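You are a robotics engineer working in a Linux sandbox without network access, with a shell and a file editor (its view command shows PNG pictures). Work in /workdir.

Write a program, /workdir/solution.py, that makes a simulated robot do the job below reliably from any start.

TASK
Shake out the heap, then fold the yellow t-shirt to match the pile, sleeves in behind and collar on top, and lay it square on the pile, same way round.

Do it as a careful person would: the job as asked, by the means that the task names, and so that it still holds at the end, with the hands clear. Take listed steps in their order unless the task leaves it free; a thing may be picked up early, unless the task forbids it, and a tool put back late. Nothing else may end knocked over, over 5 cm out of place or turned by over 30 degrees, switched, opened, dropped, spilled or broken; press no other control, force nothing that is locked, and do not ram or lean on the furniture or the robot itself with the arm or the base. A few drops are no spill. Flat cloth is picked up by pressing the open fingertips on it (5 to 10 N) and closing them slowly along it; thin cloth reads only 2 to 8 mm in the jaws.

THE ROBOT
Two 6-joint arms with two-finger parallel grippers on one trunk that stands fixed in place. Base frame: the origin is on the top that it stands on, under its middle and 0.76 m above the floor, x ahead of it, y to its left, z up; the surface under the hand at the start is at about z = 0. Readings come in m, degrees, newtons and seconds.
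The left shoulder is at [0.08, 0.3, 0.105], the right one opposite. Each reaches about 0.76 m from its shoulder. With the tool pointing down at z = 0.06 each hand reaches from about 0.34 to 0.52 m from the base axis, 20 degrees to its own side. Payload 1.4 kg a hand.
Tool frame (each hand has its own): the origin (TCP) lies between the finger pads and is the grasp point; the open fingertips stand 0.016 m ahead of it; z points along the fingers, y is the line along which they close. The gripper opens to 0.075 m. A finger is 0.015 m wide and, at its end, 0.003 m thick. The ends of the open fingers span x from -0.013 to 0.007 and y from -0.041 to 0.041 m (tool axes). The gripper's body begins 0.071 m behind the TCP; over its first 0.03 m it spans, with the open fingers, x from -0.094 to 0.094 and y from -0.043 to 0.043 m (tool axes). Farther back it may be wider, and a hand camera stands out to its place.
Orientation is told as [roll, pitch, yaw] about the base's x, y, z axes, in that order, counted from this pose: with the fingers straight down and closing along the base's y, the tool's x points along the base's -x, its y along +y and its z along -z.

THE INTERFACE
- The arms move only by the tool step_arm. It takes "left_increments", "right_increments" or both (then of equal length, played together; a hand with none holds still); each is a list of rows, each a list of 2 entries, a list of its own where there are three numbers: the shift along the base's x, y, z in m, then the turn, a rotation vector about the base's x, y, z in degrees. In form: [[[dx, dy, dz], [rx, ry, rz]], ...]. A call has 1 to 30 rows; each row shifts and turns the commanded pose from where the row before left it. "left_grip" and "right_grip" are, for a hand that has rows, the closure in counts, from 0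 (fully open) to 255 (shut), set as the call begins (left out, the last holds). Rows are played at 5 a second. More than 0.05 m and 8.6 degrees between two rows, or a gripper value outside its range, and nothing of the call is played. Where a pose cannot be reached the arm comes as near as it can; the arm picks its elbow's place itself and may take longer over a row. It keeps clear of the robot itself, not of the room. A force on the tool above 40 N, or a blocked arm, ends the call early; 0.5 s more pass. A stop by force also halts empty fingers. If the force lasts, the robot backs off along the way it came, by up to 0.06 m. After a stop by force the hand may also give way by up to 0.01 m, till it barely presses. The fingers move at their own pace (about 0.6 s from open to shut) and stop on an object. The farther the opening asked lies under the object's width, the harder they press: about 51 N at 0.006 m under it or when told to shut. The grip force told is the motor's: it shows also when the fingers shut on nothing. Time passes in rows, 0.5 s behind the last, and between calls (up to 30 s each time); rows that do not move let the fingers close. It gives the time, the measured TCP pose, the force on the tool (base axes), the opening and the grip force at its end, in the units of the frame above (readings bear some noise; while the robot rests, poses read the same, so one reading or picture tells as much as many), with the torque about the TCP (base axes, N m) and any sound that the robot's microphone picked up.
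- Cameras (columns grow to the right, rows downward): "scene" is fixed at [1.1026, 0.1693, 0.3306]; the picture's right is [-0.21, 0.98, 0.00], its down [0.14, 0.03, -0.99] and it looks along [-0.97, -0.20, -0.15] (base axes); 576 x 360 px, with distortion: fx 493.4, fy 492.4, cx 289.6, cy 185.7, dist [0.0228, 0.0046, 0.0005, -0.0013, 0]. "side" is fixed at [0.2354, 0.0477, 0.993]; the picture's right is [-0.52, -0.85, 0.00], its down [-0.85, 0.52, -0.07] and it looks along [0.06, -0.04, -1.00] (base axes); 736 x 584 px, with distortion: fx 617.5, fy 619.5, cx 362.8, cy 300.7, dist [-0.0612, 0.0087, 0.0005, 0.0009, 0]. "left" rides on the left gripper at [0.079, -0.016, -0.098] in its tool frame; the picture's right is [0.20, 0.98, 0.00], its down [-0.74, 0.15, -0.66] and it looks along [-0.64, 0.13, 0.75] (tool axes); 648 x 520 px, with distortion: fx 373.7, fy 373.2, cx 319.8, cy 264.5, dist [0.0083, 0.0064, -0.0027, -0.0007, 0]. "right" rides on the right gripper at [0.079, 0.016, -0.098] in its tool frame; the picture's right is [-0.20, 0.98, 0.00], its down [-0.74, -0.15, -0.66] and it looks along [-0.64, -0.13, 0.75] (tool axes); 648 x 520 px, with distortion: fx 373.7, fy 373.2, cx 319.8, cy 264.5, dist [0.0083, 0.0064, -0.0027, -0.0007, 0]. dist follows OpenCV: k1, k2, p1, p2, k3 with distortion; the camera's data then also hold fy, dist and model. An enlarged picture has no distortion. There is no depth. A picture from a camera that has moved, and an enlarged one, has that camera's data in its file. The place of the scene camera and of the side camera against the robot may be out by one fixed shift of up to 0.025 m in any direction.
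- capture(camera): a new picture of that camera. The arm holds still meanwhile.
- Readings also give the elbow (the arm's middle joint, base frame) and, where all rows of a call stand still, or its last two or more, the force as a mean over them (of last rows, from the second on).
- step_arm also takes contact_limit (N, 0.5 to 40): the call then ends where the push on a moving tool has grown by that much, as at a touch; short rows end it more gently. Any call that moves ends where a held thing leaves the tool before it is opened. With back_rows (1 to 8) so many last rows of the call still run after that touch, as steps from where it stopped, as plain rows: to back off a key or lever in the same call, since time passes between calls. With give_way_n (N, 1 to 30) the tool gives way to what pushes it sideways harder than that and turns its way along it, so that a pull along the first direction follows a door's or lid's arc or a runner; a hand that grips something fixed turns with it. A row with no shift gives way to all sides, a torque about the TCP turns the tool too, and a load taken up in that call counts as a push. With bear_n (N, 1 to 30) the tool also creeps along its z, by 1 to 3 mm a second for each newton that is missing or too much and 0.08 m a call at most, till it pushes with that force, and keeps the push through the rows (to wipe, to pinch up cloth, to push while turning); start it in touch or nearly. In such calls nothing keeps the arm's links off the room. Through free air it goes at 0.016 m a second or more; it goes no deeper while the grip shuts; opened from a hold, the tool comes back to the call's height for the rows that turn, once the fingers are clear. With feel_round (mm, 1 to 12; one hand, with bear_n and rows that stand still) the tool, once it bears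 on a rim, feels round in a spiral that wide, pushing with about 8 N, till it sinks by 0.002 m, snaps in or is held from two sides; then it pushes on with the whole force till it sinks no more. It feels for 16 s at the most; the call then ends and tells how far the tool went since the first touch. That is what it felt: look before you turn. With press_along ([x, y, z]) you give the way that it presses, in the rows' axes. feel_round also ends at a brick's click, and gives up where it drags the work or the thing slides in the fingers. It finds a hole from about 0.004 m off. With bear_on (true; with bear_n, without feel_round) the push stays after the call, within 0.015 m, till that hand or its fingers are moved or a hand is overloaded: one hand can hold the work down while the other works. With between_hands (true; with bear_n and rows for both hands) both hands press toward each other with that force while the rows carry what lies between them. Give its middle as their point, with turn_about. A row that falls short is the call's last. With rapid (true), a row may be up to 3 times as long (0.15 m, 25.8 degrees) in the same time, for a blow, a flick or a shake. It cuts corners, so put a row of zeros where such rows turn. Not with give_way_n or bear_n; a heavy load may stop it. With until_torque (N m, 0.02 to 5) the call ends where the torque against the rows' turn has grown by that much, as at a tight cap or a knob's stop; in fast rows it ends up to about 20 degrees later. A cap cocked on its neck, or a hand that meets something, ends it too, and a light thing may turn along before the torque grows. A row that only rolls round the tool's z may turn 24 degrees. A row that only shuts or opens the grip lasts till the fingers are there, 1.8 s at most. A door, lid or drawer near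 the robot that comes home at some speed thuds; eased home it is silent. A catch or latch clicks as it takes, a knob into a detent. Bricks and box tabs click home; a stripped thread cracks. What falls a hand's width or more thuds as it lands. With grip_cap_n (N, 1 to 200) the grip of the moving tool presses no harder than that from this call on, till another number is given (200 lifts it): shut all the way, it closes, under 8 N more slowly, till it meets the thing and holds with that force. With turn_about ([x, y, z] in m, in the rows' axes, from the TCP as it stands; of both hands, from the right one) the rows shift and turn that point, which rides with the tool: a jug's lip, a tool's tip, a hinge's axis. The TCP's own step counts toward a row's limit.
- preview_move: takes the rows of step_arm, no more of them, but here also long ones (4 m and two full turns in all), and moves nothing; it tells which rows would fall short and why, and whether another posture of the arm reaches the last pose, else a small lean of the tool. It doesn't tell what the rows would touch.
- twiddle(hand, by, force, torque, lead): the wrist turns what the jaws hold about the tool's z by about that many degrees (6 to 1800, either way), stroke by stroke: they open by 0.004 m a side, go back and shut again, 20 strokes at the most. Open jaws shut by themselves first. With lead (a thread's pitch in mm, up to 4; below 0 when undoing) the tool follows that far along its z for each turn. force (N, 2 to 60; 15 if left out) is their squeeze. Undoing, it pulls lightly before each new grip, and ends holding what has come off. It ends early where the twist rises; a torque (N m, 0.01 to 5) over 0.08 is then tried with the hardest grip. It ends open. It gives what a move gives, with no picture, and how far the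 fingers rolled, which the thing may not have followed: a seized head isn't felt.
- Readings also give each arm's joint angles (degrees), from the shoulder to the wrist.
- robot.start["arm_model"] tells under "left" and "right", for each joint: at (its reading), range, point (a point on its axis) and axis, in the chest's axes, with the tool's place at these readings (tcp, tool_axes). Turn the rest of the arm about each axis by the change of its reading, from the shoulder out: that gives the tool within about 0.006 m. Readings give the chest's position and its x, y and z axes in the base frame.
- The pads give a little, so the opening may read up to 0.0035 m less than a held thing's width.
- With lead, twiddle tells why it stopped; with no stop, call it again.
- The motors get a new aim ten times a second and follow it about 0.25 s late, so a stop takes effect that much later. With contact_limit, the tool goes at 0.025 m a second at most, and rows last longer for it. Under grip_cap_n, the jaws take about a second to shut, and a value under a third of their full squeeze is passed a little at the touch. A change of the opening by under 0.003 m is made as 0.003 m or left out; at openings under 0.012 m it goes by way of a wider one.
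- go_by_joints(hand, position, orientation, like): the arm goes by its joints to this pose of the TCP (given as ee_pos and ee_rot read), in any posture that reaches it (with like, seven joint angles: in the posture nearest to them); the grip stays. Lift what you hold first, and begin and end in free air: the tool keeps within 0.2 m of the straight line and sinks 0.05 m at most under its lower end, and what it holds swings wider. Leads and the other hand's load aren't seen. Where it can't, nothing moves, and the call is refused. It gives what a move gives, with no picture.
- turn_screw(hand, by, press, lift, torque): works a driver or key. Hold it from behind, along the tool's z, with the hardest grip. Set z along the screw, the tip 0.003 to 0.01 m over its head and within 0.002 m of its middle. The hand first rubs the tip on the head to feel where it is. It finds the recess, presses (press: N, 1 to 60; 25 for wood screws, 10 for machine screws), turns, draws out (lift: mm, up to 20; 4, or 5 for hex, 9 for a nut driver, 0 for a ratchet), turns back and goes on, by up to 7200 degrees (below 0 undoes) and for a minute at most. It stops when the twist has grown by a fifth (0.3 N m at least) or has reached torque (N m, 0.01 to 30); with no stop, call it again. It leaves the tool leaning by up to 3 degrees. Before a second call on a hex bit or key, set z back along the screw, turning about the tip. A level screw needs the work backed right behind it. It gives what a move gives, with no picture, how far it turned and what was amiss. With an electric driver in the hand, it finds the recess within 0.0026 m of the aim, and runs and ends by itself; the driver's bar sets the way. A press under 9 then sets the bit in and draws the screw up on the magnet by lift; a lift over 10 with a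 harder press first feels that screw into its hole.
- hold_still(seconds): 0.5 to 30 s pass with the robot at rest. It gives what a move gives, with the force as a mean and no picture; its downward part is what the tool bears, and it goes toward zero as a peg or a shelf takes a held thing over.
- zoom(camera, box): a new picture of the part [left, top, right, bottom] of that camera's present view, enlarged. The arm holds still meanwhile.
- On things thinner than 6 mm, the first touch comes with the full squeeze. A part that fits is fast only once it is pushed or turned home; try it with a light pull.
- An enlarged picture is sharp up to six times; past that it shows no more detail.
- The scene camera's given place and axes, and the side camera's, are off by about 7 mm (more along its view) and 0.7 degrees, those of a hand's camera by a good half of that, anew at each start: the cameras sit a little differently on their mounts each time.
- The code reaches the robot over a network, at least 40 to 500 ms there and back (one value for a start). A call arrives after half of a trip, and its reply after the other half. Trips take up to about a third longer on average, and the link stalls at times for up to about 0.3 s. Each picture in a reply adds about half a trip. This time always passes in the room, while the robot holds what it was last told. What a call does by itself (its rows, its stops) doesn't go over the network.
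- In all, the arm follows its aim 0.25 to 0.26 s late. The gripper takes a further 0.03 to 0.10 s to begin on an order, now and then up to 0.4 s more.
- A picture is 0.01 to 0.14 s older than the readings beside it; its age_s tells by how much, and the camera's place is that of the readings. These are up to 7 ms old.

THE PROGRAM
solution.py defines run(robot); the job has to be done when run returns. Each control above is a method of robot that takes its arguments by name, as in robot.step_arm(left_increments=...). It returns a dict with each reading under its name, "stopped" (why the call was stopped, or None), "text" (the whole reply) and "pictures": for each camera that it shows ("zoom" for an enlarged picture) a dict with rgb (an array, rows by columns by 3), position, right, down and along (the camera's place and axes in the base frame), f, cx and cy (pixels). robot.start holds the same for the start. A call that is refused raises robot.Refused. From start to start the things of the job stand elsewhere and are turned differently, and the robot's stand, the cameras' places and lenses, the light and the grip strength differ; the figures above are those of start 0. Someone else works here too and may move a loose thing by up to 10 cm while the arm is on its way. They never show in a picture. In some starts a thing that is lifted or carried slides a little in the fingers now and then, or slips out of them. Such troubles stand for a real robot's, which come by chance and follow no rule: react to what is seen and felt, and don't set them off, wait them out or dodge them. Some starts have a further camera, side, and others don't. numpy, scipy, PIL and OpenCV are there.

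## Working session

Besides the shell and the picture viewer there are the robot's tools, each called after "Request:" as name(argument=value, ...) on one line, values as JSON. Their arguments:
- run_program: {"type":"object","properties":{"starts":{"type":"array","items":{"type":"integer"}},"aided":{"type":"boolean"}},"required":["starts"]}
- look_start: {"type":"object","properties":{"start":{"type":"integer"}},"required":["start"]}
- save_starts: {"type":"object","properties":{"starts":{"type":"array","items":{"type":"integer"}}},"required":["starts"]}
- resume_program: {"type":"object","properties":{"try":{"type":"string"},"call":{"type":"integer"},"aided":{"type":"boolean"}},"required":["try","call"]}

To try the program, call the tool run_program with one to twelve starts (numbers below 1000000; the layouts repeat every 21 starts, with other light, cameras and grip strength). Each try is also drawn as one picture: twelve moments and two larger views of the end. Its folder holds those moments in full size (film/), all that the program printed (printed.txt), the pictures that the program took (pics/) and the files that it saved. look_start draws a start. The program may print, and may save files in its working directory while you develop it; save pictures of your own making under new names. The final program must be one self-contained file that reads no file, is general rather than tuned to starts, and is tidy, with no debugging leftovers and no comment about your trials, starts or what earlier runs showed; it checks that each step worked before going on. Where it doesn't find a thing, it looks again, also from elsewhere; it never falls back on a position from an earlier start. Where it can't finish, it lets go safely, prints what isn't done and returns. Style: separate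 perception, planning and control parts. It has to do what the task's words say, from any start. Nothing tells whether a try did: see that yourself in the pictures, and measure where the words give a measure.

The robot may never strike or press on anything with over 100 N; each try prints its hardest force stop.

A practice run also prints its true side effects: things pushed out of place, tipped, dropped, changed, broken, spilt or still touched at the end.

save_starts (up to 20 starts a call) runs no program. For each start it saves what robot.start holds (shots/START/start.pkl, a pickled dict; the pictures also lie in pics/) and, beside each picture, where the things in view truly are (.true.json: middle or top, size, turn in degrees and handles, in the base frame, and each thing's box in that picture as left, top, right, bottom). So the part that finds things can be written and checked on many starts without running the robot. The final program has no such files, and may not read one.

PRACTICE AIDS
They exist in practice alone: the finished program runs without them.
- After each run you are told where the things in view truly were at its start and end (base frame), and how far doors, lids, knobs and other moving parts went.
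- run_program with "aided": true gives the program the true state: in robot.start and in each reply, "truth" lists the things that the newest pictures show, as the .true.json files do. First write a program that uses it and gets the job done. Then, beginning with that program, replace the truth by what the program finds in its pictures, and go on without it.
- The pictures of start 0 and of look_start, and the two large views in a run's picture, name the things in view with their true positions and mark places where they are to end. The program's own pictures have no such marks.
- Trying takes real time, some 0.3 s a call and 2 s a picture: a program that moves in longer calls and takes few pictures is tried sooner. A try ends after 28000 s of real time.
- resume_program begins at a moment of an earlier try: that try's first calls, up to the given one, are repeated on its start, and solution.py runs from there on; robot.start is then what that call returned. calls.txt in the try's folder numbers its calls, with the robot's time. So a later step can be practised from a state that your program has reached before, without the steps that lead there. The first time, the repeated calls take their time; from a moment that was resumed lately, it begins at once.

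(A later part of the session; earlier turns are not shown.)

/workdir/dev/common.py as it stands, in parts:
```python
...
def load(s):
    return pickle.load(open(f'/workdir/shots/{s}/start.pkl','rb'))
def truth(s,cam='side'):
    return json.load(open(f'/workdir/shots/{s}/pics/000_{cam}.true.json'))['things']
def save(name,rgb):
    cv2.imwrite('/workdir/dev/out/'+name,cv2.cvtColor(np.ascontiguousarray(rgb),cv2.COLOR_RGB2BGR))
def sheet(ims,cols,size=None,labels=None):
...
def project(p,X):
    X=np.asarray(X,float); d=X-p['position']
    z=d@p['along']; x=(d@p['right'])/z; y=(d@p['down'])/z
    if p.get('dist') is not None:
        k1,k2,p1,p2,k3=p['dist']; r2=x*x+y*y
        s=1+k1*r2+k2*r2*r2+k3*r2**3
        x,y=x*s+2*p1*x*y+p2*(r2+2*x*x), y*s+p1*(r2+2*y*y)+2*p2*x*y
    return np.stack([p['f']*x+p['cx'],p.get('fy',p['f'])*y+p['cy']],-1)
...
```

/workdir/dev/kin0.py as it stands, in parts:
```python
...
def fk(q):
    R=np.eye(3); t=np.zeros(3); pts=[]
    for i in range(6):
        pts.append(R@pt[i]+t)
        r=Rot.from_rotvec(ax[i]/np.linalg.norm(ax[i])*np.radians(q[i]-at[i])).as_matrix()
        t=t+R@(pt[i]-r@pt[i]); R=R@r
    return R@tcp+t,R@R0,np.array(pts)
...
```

```bash
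cd /workdir/dev; cat > base0.py <<'EOF'
import time, numpy as np, cv2
from scipy.spatial.transform import Rotation as Rot, Slerp
DOWN=np.diag([-1.,1,-1])
BASE={'left':np.array([0.06,0.3]),'right':np.array([0.06,-0.3])}
def Rz(a): return Rot.from_euler('z',a,degrees=True).as_matrix()
def Ry(a): return Rot.from_euler('y',a,degrees=True).as_matrix()
def Rx(a): return Rot.from_euler('x',a,degrees=True).as_matrix()
def ori(heading=0,tilt=0,roll=0):
    return Rz(heading)@Ry(-tilt)@Rz(roll)@DOWN
def rot_of(rpy): return Rot.from_euler('xyz',rpy,degrees=True).as_matrix()@DOWN
def ik(hand,p,R):
    W=np.asarray(p)-0.1663*R[:,2]-0.044*R[:,0]
    d=W[:2]-BASE[hand]; q1=np.degrees(np.arctan2(d[1],d[0])); r=np.hypot(*d)
    L=Rz(-q1)@R; z=L[:,2]
    q6=np.degrees(np.arcsin(np.clip(z[1],-1,1))); pitch=np.degrees(np.arctan2(-z[2],z[0]))
    Q=(Ry(pitch)@Rz(q6)).T@L
    q7=np.degrees(np.arctan2(Q[2,1],Q[1,1]))
    a=np.radians(pitch); u=r-0.074*np.cos(a)-0.02; v=W[2]+0.074*np.sin(a)-0.105
    D=np.hypot(u,v); l1,l2=0.264,0.2522
    c=(D*D-l1*l1-l2*l2)/(2*l1*l2)
    if abs(c)>1: return None
    e=np.arccos(c); q2=np.degrees(np.arctan2(u,v)-np.arctan2(l2*np.sin(e),l1+l2*np.cos(e)))
    q4=np.degrees(e)+13.75; q5=pitch+90-q2-q4
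    return np.array([q1,q2,q4,q5,q6,q7])
LIM=np.array([[-148,148],[-88,118],[14,175],[-88,88],[-88,88],[-118,118]])
def margin(hand,p,R):
    q=ik(hand,p,R)
    return -99 if q is None else min((q-LIM[:,0]).min(),(LIM[:,1]-q).min())
class Bot:
    def __init__(s,robot):
        s.r=robot; s.last=robot.start; s.t0=time.time()
        s.cmd={h:(np.array(s.last[h+'_ee_pos']),rot_of(s.last[h+'_ee_rot'])) for h in BASE}
    def log(s,tag):
        l=s.last
        print('%-10s t=%.1f wall=%.0f'%(tag,l['time_s'],time.time()-s.t0),'stop',l['stopped'],list(l.get('pictures',{})))
        for h in BASE:
            print('     ',h,'cmd',np.round(s.cmd[h][0],4),'pos',l[h+'_ee_pos'],'rot',l[h+'_ee_rot'],'F',l[h+'_wrist_force'],'w',l[h+'_grip_width'],flush=True)
    def go(s,left=None,right=None,step=0.04,turn=7,tag='go',hold=0,**kw):
        T={h:t for h,t in (('left',left),('right',right)) if t is not None}
        n=1
        for h,(p,R) in T.items():
            p0,R0=s.cmd[h]
            n=max(n,int(np.ceil(np.linalg.norm(p-p0)/step)),int(np.ceil(np.degrees(Rot.from_matrix(R@R0.T).magnitude())/turn)))
        rows={}
        for h,(p,R) in T.items():
            p0,R0=s.cmd[h]
            rows[h]=[[((p-p0)/n).tolist(),(Rot.from_matrix(R@R0.T).as_rotvec(degrees=True)/n).tolist()]]*n+[[[0,0,0],[0,0,0]]]*hold
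            s.cmd[h]=(np.array(p,float),R)
        for i in range(0,n+hold,30):
            s.last=s.r.step_arm(**{h+'_increments':r[i:i+30] for h,r in rows.items()},**kw)
            s.log(tag)
        return s.last
EOF
python3 -c "
from base0 import *
import kin0
for q in ([10,20,80,60,100,20],[-30,50,60,10,60,-50]):
    p,R,_=kin0.fk(q); print(ik('right',p,R).round(1),q)
"
cd ..; cat dev/base0.py > solution.py; cat >> solution.py <<'EOF'
import os
def run(robot):
    print(os.getcwd(), os.listdir('.'), os.path.exists('/workdir/dev/base0.py'))
    b=Bot(robot); A=np.array
    print(robot.start['truth'])
    print(b.go(left=(A([0.25,0.45,0.3]),ori(40,50)),right=(A([0.25,-0.45,0.3]),ori(-40,50)))['text'])
    r=robot.capture(camera='side'); print(r['text']); print(time.time()-b.t0)
    r=robot.zoom(camera='side',box=[330,310,470,430]); print(time.time()-b.t0)
    y=[t for t in robot.start['truth'] if 'yellow' in t['name']][0]; c=A(y['centre'])
    R=ori(70,0,0)
    b.go(right=(A([0.3,-0.1,0.2]),ori(50,30)))
    b.go(right=(A([c[0],c[1],0.15]),ori(70,10)))
    robot.capture(camera='right')
    b.go(right=(A([c[0],c[1],0.05]),R),step=0.02)
    b.go(right=b.cmd['right'],hold=4,right_grip=255)
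    b.go(right=(A([0.33,-0.02,0.3]),ori(50,50)))
    b.go(right=(A([0.38,-0.05,0.55]),ori(40,95)),hold=3)
    r=robot.capture(camera='scene'); print(r['truth'])
    b.go(left=(A([0.2,0.35,0.25]),ori(-60,70)))
    robot.capture(camera='left')
    print(time.time()-b.t0)
EOF
```

```text
[ 10.  20.  80.  60. -10.  20.] [10, 20, 80, 60, 100, 20]
[-30.   50.   59.9  10.   30.  -50. ] [-30, 50, 60, 10, 60, -50]
```

Request:
run_program(starts=[6], aided=true)

```text
start 6: the program ran to its end; ended at 23 s after 13 calls; force stops 0; side effects: child tee is still touched; picture: runs/003_start6/film.png
truly, at the start (base frame, m): yellow t-shirt middle [0.198, 0.059, 0.033], its own corners (two of the hem, then the upper outer ends) [[0.131, 0.022, 0.002], [0.176, 0.05, 0.001], [0.273, -0.016, 0.001], [0.117, 0.102, 0.001]], the middle of its top edge [0.279, 0.061, 0.003], 19% lying open; folded blue t-shirt middle [0.307, 0.287, 0.031], turned -88.0 degrees; folded green t-shirt middle [0.307, 0.279, 0.01], turned -90.0 degrees; glass middle [0.631, 0.273, 0.045], turned 171.0 degrees; water carafe middle [0.66, 0.378, 0.105], turned 180.0 degrees; orange middle [0.57, 0.563, 0.038], turned -177.0 degrees; fruit bowl middle [0.605, 0.553, 0.036], turned -180.0 degrees
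truly, at the end (base frame, m): yellow t-shirt middle [0.385, -0.013, 0.491], its own corners (two of the hem, then the upper outer ends) [[0.437, 0.024, 0.438], [0.413, 0.02, 0.514], [0.483, -0.004, 0.465], [0.392, 0.018, 0.316]], the middle of its top edge [0.405, 0.051, 0.443], 11% lying open; folded blue t-shirt middle [0.307, 0.287, 0.031], turned -88.0 degrees; folded green t-shirt middle [0.307, 0.279, 0.01], turned -90.0 degrees; orange middle [0.57, 0.563, 0.038], turned -177.0 degrees
2488, 0.4499, 0.2985] rot [0.2, -49.4, 39.8] F [0.4, -1.7, -0.6] w 0.0751
      right cmd [0.198 0.059 0.15 ] pos [0.1996, 0.0558, 0.1537] rot [-0.1, -10.2, 69.8] F [-3.9, -8.7, -5.4] w 0.0751
go         t=11.4 wall=23 stop None []
      left cmd [0.25 0.45 0.3 ] pos [0.2488, 0.4499, 0.2985] rot [0.2, -49.4, 39.8] F [0.4, -1.1, -0.1] w 0.0751
      right cmd [0.198 0.059 0.05 ] pos [0.1975, 0.058, 0.0548] rot [-0.1, -0.2, 70.0] F [-1.0, -5.2, 0.0] w 0.0751
go         t=14.7 wall=56 stop None []
      left cmd [0.25 0.45 0.3 ] pos [0.2488, 0.4499, 0.2986] rot [0.2, -49.4, 39.8] F [0.8, 0.2, -0.3] w 0.0751
      right cmd [0.198 0.059 0.05 ] pos [0.1986, 0.0584, 0.0523] rot [-0.2, -0.2, 69.9] F [-0.5, -0.4, -0.2] w 0.0095
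go         t=17.1 wall=82 stop None []
      left cmd [0.25 0.45 0.3 ] pos [0.2488, 0.4498, 0.2986] rot [0.2, -49.4, 39.8] F [-0.4, 0.2, -0.3] w 0.0751
      right cmd [ 0.33 -0.02  0.3 ] pos [0.3272, -0.0212, 0.2913] rot [-0.4, -48.9, 50.9] F [2.5, 4.1, 3.8] w 0.0094
go         t=19.9 wall=136 stop None []
      left cmd [0.25 0.45 0.3 ] pos [0.2487, 0.4499, 0.2986] rot [0.2, -49.4, 39.8] F [0.9, -0.1, 0.5] w 0.0751
      right cmd [ 0.38 -0.05  0.55] pos [0.3749, -0.0492, 0.5416] rot [-177.8, -86.7, -141.0] F [-0.2, 0.1, -1.3] w 0.0092
[{'name': 'yellow t-shirt', 'centre': [0.385, -0.013, 0.491], 'corners': [[0.347, -0.067, 0.532], [0.493, -0.003, 0.475], [0.448, 0.058, 0.47], [0.311, -0.024, 0.357]], 'top_z': 0.617, 'own_corners': [[0.437, 0.024, 0.438], [0.412, 0.02, 0.514], [0.483, -0.005, 0.465], [0.391, 0.017, 0.316]], 'lies_open': 0.11, 'neck': [0.404, 0.051, 0.442]}, {'name': 'folded blue t-shirt', 'centre': [0.307, 0.287, 0.031], 'size': [0.189, 0.229, 0.021], 'yaw': -88.0, 'tilt': 0, 'foot_top_z': [0.021, 0.042]}, {'name': 'folded green t-shirt', 'centre': [0.307, 0.279, 0.01], 'size': [0.189, 0.229, 0.021], 'yaw': -90.0, 'tilt': 0, 'foot_top_z': [-0.002, 0.022]}, {'name': 'orange', 'centre': [0.57, 0.563, 0.038], 'size': [0.074, 0.074, 0.07], 'yaw': -177.0, 'tilt': 17, 'foot_top_z': [-0.009, 0.085]}, {'name': 'fruit bowl', 'centre': [0.605, 0.553, 0.036], 'size': [0.23, 0.219, 0.072], 'yaw': -180.0, 'tilt': 0, 'foot_top_z': [0.0, 0.072]}]
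go         t=22.7 wall=218 stop None []
      left cmd [0.2  0.35 0.25] pos [0.2277, 0.4021, 0.2752] rot [-8.8, -58.4, 1.1] F [0.9, -1.6, -0.8] w 0.0751
      right cmd [ 0.38 -0.05  0.55] pos [0.375, -0.0492, 0.5416] rot [-177.8, -86.7, -140.9] F [-1.1, -1.2, -1.9] w 0.0092
227.21424269676208
```

```bash
cd /workdir; ls runs/003_start6 runs/003_start6/*/; cat runs/003_start6/calls.txt | cut -c1-200; head -c 5000 runs/003_start6/printed.txt
```

```text
runs/003_start6:
calls.txt
film
film.png
pics
printed.txt
solution.py

runs/003_start6/film/:
00_0s.png
01_0s.png
02_7s.png
03_7s.png
04_15s.png
05_15s.png
06_20s.png
07_20s.png
08_20s.png
09_20s.png
10_23s.png
11_23s.png

runs/003_start6/pics/:
000_left.json
000_left.png
000_right.json
000_right.png
000_scene.json
000_scene.png
000_side.json
000_side.png
002_side.json
002_side.png
003_zoom.json
003_zoom.png
007_right.json
007_right.png
014_scene.json
014_scene.png
016_left.json
016_left.png
1 2.7 s step_arm
2 3.0 s capture
3 3.5 s zoom
4 7.3 s step_arm
5 9.1 s step_arm
6 9.4 s capture
7 11.4 s step_arm
8 14.7 s step_arm
9 17.1 s step_arm
10 19.9 s step_arm
11 20.2 s capture
12 22.7 s step_arm
13 23.0 s capture
/workdir/runs/003_start6 ['.link', 'solution.py', 'printed.txt', 'pics'] True
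[{'name': 'yellow t-shirt', 'centre': [0.198, 0.059, 0.033], 'corners': [[0.279, -0.035, 0.005], [0.301, 0.038, 0.042], [0.182, 0.141, 0.003], [0.087, 0.083, 0.005]], 'top_z': 0.116, 'own_corners': [[0.131, 0.022, 0.002], [0.176, 0.05, 0.001], [0.273, -0.016, 0.001], [0.117, 0.102, 0.001]], 'lies_open': 0.19, 'neck': [0.279, 0.061, 0.003]}, {'name': 'folded blue t-shirt', 'centre': [0.307, 0.287, 0.031], 'size': [0.189, 0.229, 0.021], 'yaw': -88.0, 'tilt': 0, 'foot_top_z': [0.021, 0.042]}, {'name': 'folded green t-shirt', 'centre': [0.307, 0.279, 0.01], 'size': [0.189, 0.229, 0.021], 'yaw': -90.0, 'tilt': 0, 'foot_top_z': [-0.002, 0.022]}, {'name': 'glass', 'centre': [0.631, 0.273, 0.045], 'size': [0.068, 0.065, 0.09], 'yaw': 171.0, 'tilt': 0, 'foot_top_z': [0.0, 0.09]}, {'name': 'water carafe', 'centre': [0.66, 0.378, 0.105], 'size': [0.104, 0.101, 0.211], 'yaw': 180.0, 'tilt': 0, 'foot_top_z': [0.0, 0.211]}, {'name': 'orange', 'centre': [0.57, 0.563, 0.038], 'size': [0.074, 0.074, 0.07], 'yaw': -177.0, 'tilt': 17, 'foot_top_z': [-0.009, 0.085]}, {'name': 'fruit bowl', 'centre': [0.605, 0.553, 0.036], 'size': [0.23, 0.219, 0.072], 'yaw': -180.0, 'tilt': 0, 'foot_top_z': [0.0, 0.072]}]
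go         t=2.7 wall=4 stop None []
      left cmd [0.25 0.45 0.3 ] pos [0.2489, 0.4496, 0.2986] rot [0.1, -49.4, 39.7] F [1.2, -2.2, -3.0] w 0.0751
      right cmd [ 0.25 -0.45  0.3 ] pos [0.2488, -0.4493, 0.2972] rot [-0.4, -49.4, -39.9] F [1.2, 1.4, -0.7] w 0.0751
time_s: 2.7
left_ee_pos: [0.2489, 0.4496, 0.2986]
left_ee_rot: [0.1, -49.4, 39.7]
left_wrist_force: [1.2, -2.2, -3.0]
left_ft_torque: [0.0, -0.03, 0.12]
left_grip_width: 0.0751
left_gripper_force: 0.0
left_joint angles: [-37.4, -30.0, 0.0, 95.9, 64.7, 91.9, 1.5]
left_elbow: [-0.0291, 0.2321, 0.3339]
right_ee_pos: [0.2488, -0.4493, 0.2972]
right_ee_rot: [-0.4, -49.4, -39.9]
right_wrist_force: [1.2, 1.4, -0.7]
right_ft_torque: [0.0, 0.06, -0.1]
right_grip_width: 0.0751
right_gripper_force: 0.1
right_joint angles: [-36.8, -30.2, 0.0, 96.3, 64.5, 92.7, 2.0]
right_elbow: [-0.0301, -0.232, 0.333]
left joints allow a turn about the tool's z of: [130.0, -120.0]
right joints allow a turn about the tool's z of: [120.0, -130.0]
chest position: [-0.0, -0.0001, 0.1051]
chest axes: [[1.0, 0.0, 0.0], [0.0, 1.0, 0.0], [0.0, 0.0, 1.0]]
taken
5.510859966278076
7.411462306976318
go         t=7.3 wall=13 stop None []
      left cmd [0.25 0.45 0.3 ] pos [0.2488, 0.4499, 0.2985] rot [0.2, -49.4, 39.8] F [1.0, -1.2, 0.1] w 0.0751
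      right cmd [ 0.3 -0.1  0.2] pos [0.2994, -0.1025, 0.2014] rot [-0.2, -29.7, 49.7] F [-3.1, -2.8, -4.0] w 0.0751
go         t=9.1 wall=15 stop None []
      left cmd [0.25 0.45 0.3 ] pos [0.2488, 0.4499, 0.2985] rot [0.2, -49.4, 39.8] F [0.4, -1.7, -0.6] w 0.0751
      right cmd [0.198 0.059 0.15 ] pos [0.1996, 0.0558, 0.1537] rot [-0.1, -10.2, 69.8] F [-3.9, -8.7, -5.4] w 0.0751
go         t=11.4 wall=23 stop None []
      left cmd [0.25 0.45 0.3 ] pos [0.2488, 0.4499, 0.2985] rot [0.2, -49.4, 39.8] F [0.4, -1.1, -0.1] w 0.0751
      right cmd [0.198 0.059 0.05 ] pos [0.1975, 0.058, 0.0548] rot [-0.1, -0.2, 70.0] F [-1.0, -5.2, 0.0] w 0.0751
go         t=14.7 wall=56 stop None []
      left cmd [0.25 0.45 0.3 ] pos [0.2488, 0.4499, 0.2986] rot [0.2, -49.4, 39.8] F [0.8, 0.2, -0.3] w 0.0751
      right cmd [0.198 0.059 0.05 ] pos [0.1986, 0.0584, 0.0523] rot [-0.2, -0.2, 69.9] F [-0.5, -0.4, -0.2] w 0.0095
go         t=17.1 wall=82 stop None []
      left cmd [0.25 0.45 0.3 ] pos [0.2488, 0.4498, 0.2986] rot [0.2, -49.4, 39.8] F [-0.4, 0.2, -0.3] w 0.0751
      right cmd [ 0.33 -0.02  0.3 ] pos [0.3272, -0.0212, 0.2913] rot [-0.4, -48.9, 50.9] F [2.5, 4.1, 3.8] w 0.0094
go         t=19.9 wall=136 stop None []
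      left cmd [0.25 0.45 0.3 ] pos [0.2487, 0.4499, 0.2986] rot [0.2, -49.4, 39.8] F [0.9, -0.1, 0.5] w 0.0751
      right cmd [ 0.38 -0.05  0.55] pos [0.3749, -0.0492, 0.5416] rot [-177.8, -86.7, -141.0] F [-0.2, 0.1, -1.3] w 0.0092
[{'name': 'yellow t-shirt', 'centre': [0.385, -0.013, 0.491], 'corners': [[0.347, -0.067, 0.532], [0.493, -0.003, 0.475], [0.448, 0.058, 0.47], [0.311, -0.024, 0.357]], 'top_z': 0.617, 'own_corners': [[0.437, 0.024, 0.438], [0.412, 0.02, 0.514], [0.483, -0.005, 0.465], [0.391, 0.017, 0.316]], 'lies_open': 0.11, 'neck': [0.404, 0.051, 0.442]}, {'name': 'folded blue t-shirt', 'centre': [0.307, 0.287, 0.031], 'size': [0.189, 0.229, 0.021], 'yaw': -88.0, 'tilt': 0, 'foot_top_z': [0.021, 0.042]}, {'name': 'folded green t-shirt', 'centre': [0.307, 0.279, 0.01], 'size': [0.189, 0.229, 0.021], 'yaw': -90.0, 'tilt': 0, 'foot_top_z': [-0.002, 0.022]}, {'name': 'orange', 'centre': [0.57, 0.563, 0.038], 'size': [0.074, 0.074, 0.07], 'yaw': -177.0, 'tilt': 17, 'foot_top_z': [-0.009, 0.085]}, {'name': 'fruit bowl', 'centre': [0.605, 0.553, 0.036], 'size': [0.23, 0.219, 0.072], 'yaw': -180.0, 'tilt': 0, 'foot_top_z': [0.0, 0.072]}]
go         t=22.7 wall=218
```

View /workdir/runs/003_start6/film.png

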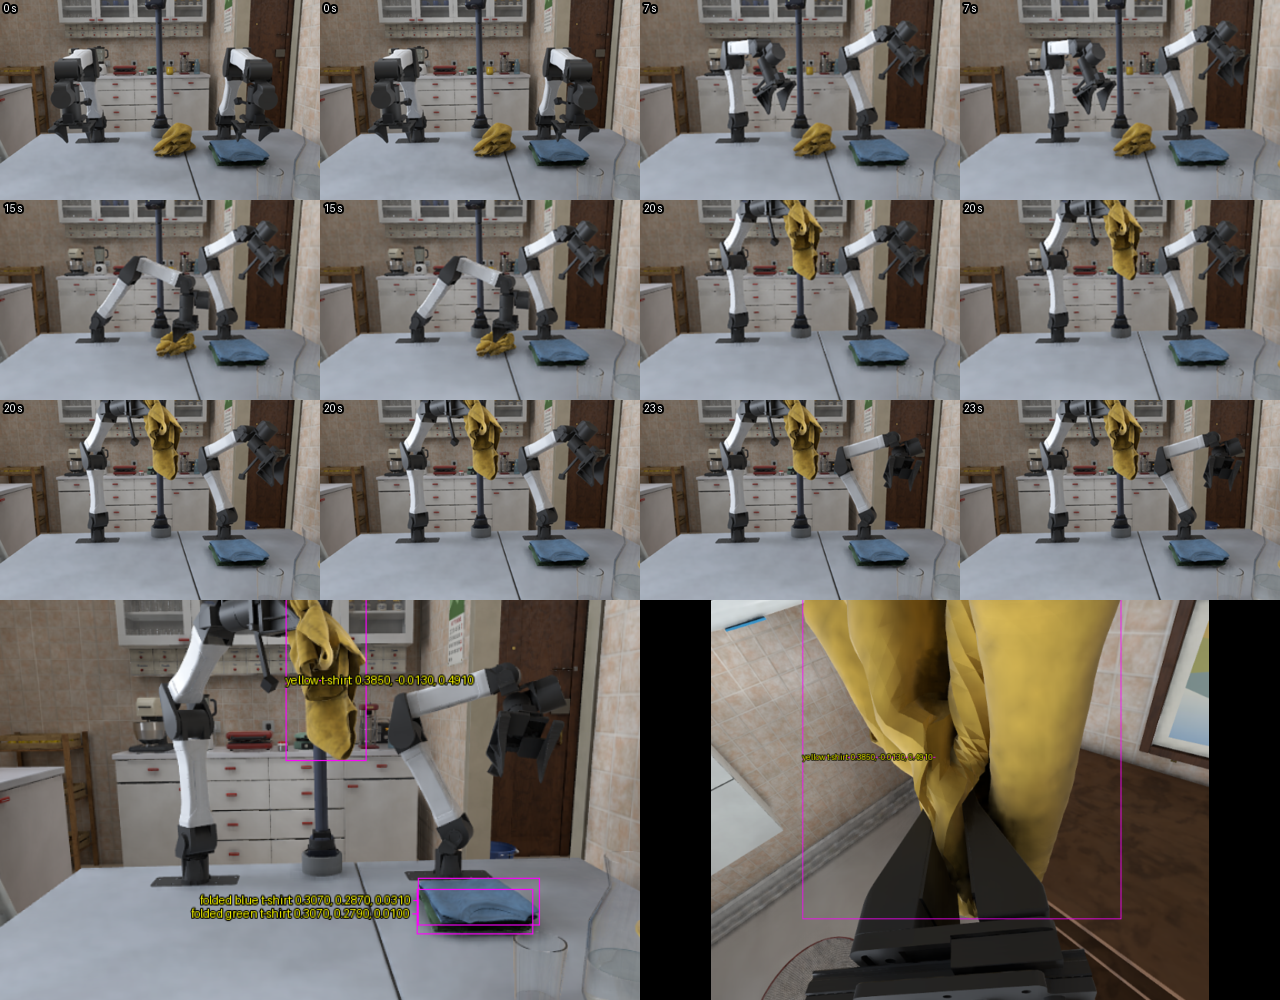

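```bash
cd /workdir/dev; cat >> common.py <<'EOF'
def rd(path):
    return cv2.cvtColor(cv2.imread(path),cv2.COLOR_BGR2RGB)
def pic(path):
    j=json.load(open(path[:-4]+'.json')); p={k:(np.array(v) if isinstance(v,list) else v) for k,v in j.items()}; p['rgb']=rd(path); return p
EOF
python3 -c "
from common import *
R='/workdir/runs/003_start6/pics/'
ims=[rd(R+n+'.png') for n in ('002_side','003_zoom','007_right','016_left')]
print([i.shape for i in ims]); print(open(R+'003_zoom.json').read())
save('a.png',sheet(ims,2,(736,584)))
"; tail -5 ../runs/003_start6/printed.txt | cut -c1-300
```

```text
[(584, 736, 3), (582, 736, 3), (520, 648, 3), (520, 648, 3)]
{"position": [0.2865, 0.1108, 0.9993], "right": [-0.9555, 0.2949, 0.0], "down": [0.2874, 0.9313, -0.2238], "along": [-0.066, -0.2138, -0.9746], "f": 2285.7, "cx": 186.9, "cy": -45.0, "age_s": 0.025}
[{'name': 'yellow t-shirt', 'centre': [0.385, -0.013, 0.491], 'corners': [[0.347, -0.067, 0.532], [0.493, -0.003, 0.475], [0.448, 0.058, 0.47], [0.311, -0.024, 0.357]], 'top_z': 0.617, 'own_corners': [[0.437, 0.024, 0.438], [0.412, 0.02, 0.514], [0.483, -0.005, 0.465], [0.391, 0.017, 0.316]], 'lies_
go         t=22.7 wall=218 stop None []
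      left cmd [0.2  0.35 0.25] pos [0.2277, 0.4021, 0.2752] rot [-8.8, -58.4, 1.1] F [0.9, -1.6, -0.8] w 0.0751
      right cmd [ 0.38 -0.05  0.55] pos [0.375, -0.0492, 0.5416] rot [-177.8, -86.7, -140.9] F [-1.1, -1.2, -1.9] w 0.0092
227.21424269676208
```

View /workdir/dev/out/a.png

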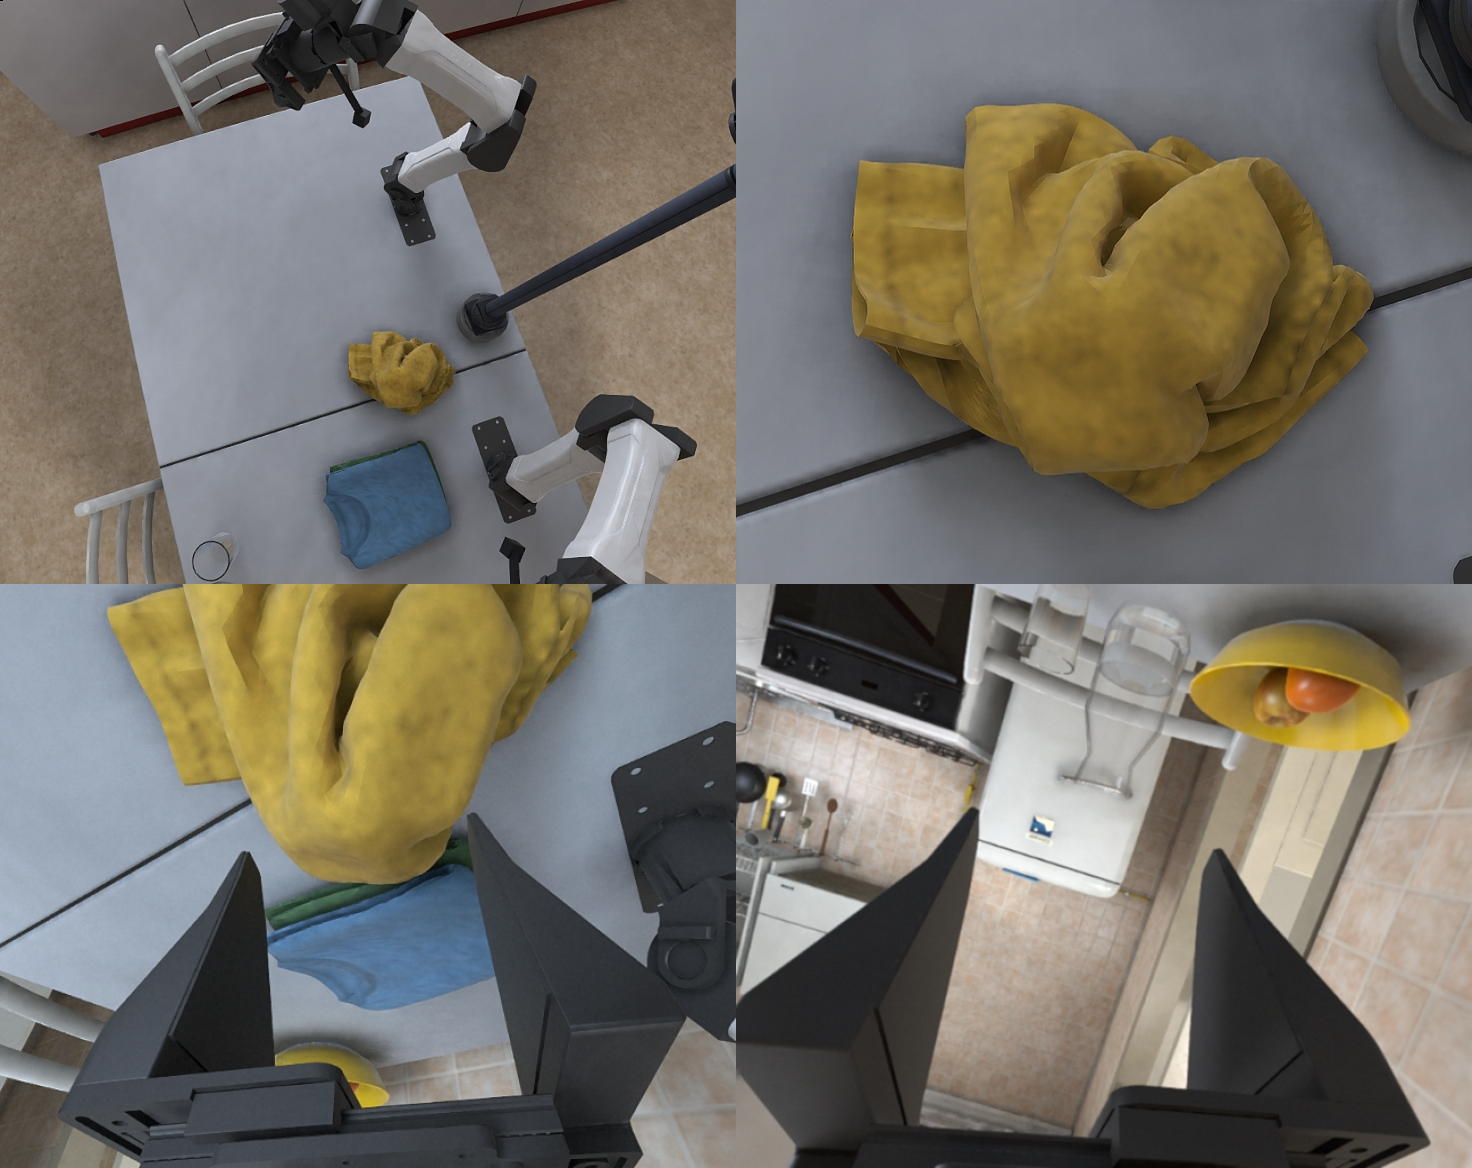

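```bash
cd /workdir/dev; python3 -c "
from common import *
R='/workdir/runs/003_start6/pics/'
p=pic(R+'003_zoom.png'); im=p['rgb'].copy()
pts=[[0.131, 0.022, 0.002], [0.176, 0.05, 0.001], [0.273, -0.016, 0.001], [0.117, 0.102, 0.001],[0.279, 0.061, 0.003]]
uv=project(p,pts); print(uv)
for i,u in enumerate(uv):
    cv2.circle(im,tuple(int(x) for x in u),5,(255,0,0),2); cv2.putText(im,str(i),tuple(int(x)+6 for x in u),0,0.7,(255,0,0),2)
im=cv2.resize(im,None,fx=1.5,fy=1.5,interpolation=cv2.INTER_CUBIC)
save('a.png',im)
ims=[]
for s in (2,8,17,9,14,4,18,16):
    d=load(s); y=[t for t in truth(s) if 'yellow' in t['name']][0]; p=d['pictures']['side']
    b=y['box']; c=np.array([(b[0]+b[2])//2,(b[1]+b[3])//2]); 
    t=cv2.warpAffine(p['rgb'],np.array([[2.5,0,240-2.5*c[0]],[0,2.5,240-2.5*c[1]]]),(480,480),flags=cv2.INTER_CUBIC)
    for i,u in enumerate((project(p,y['own_corners']+[y['neck']])-c)*2.5+240):
        cv2.circle(t,tuple(int(x) for x in u),4,(255,0,0),1); cv2.putText(t,str(i),tuple(int(x)+6 for x in u),0,0.5,(255,0,0),1)
    ims.append(t)
save('b.png',sheet(ims,4))
"
```

```text
[[466.31392491 173.71667735]
 [388.61261499 265.76041097]
 [130.96670635 186.66739491]
 [556.32163069 340.99083636]
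 [169.39943548 360.96430798]]
```

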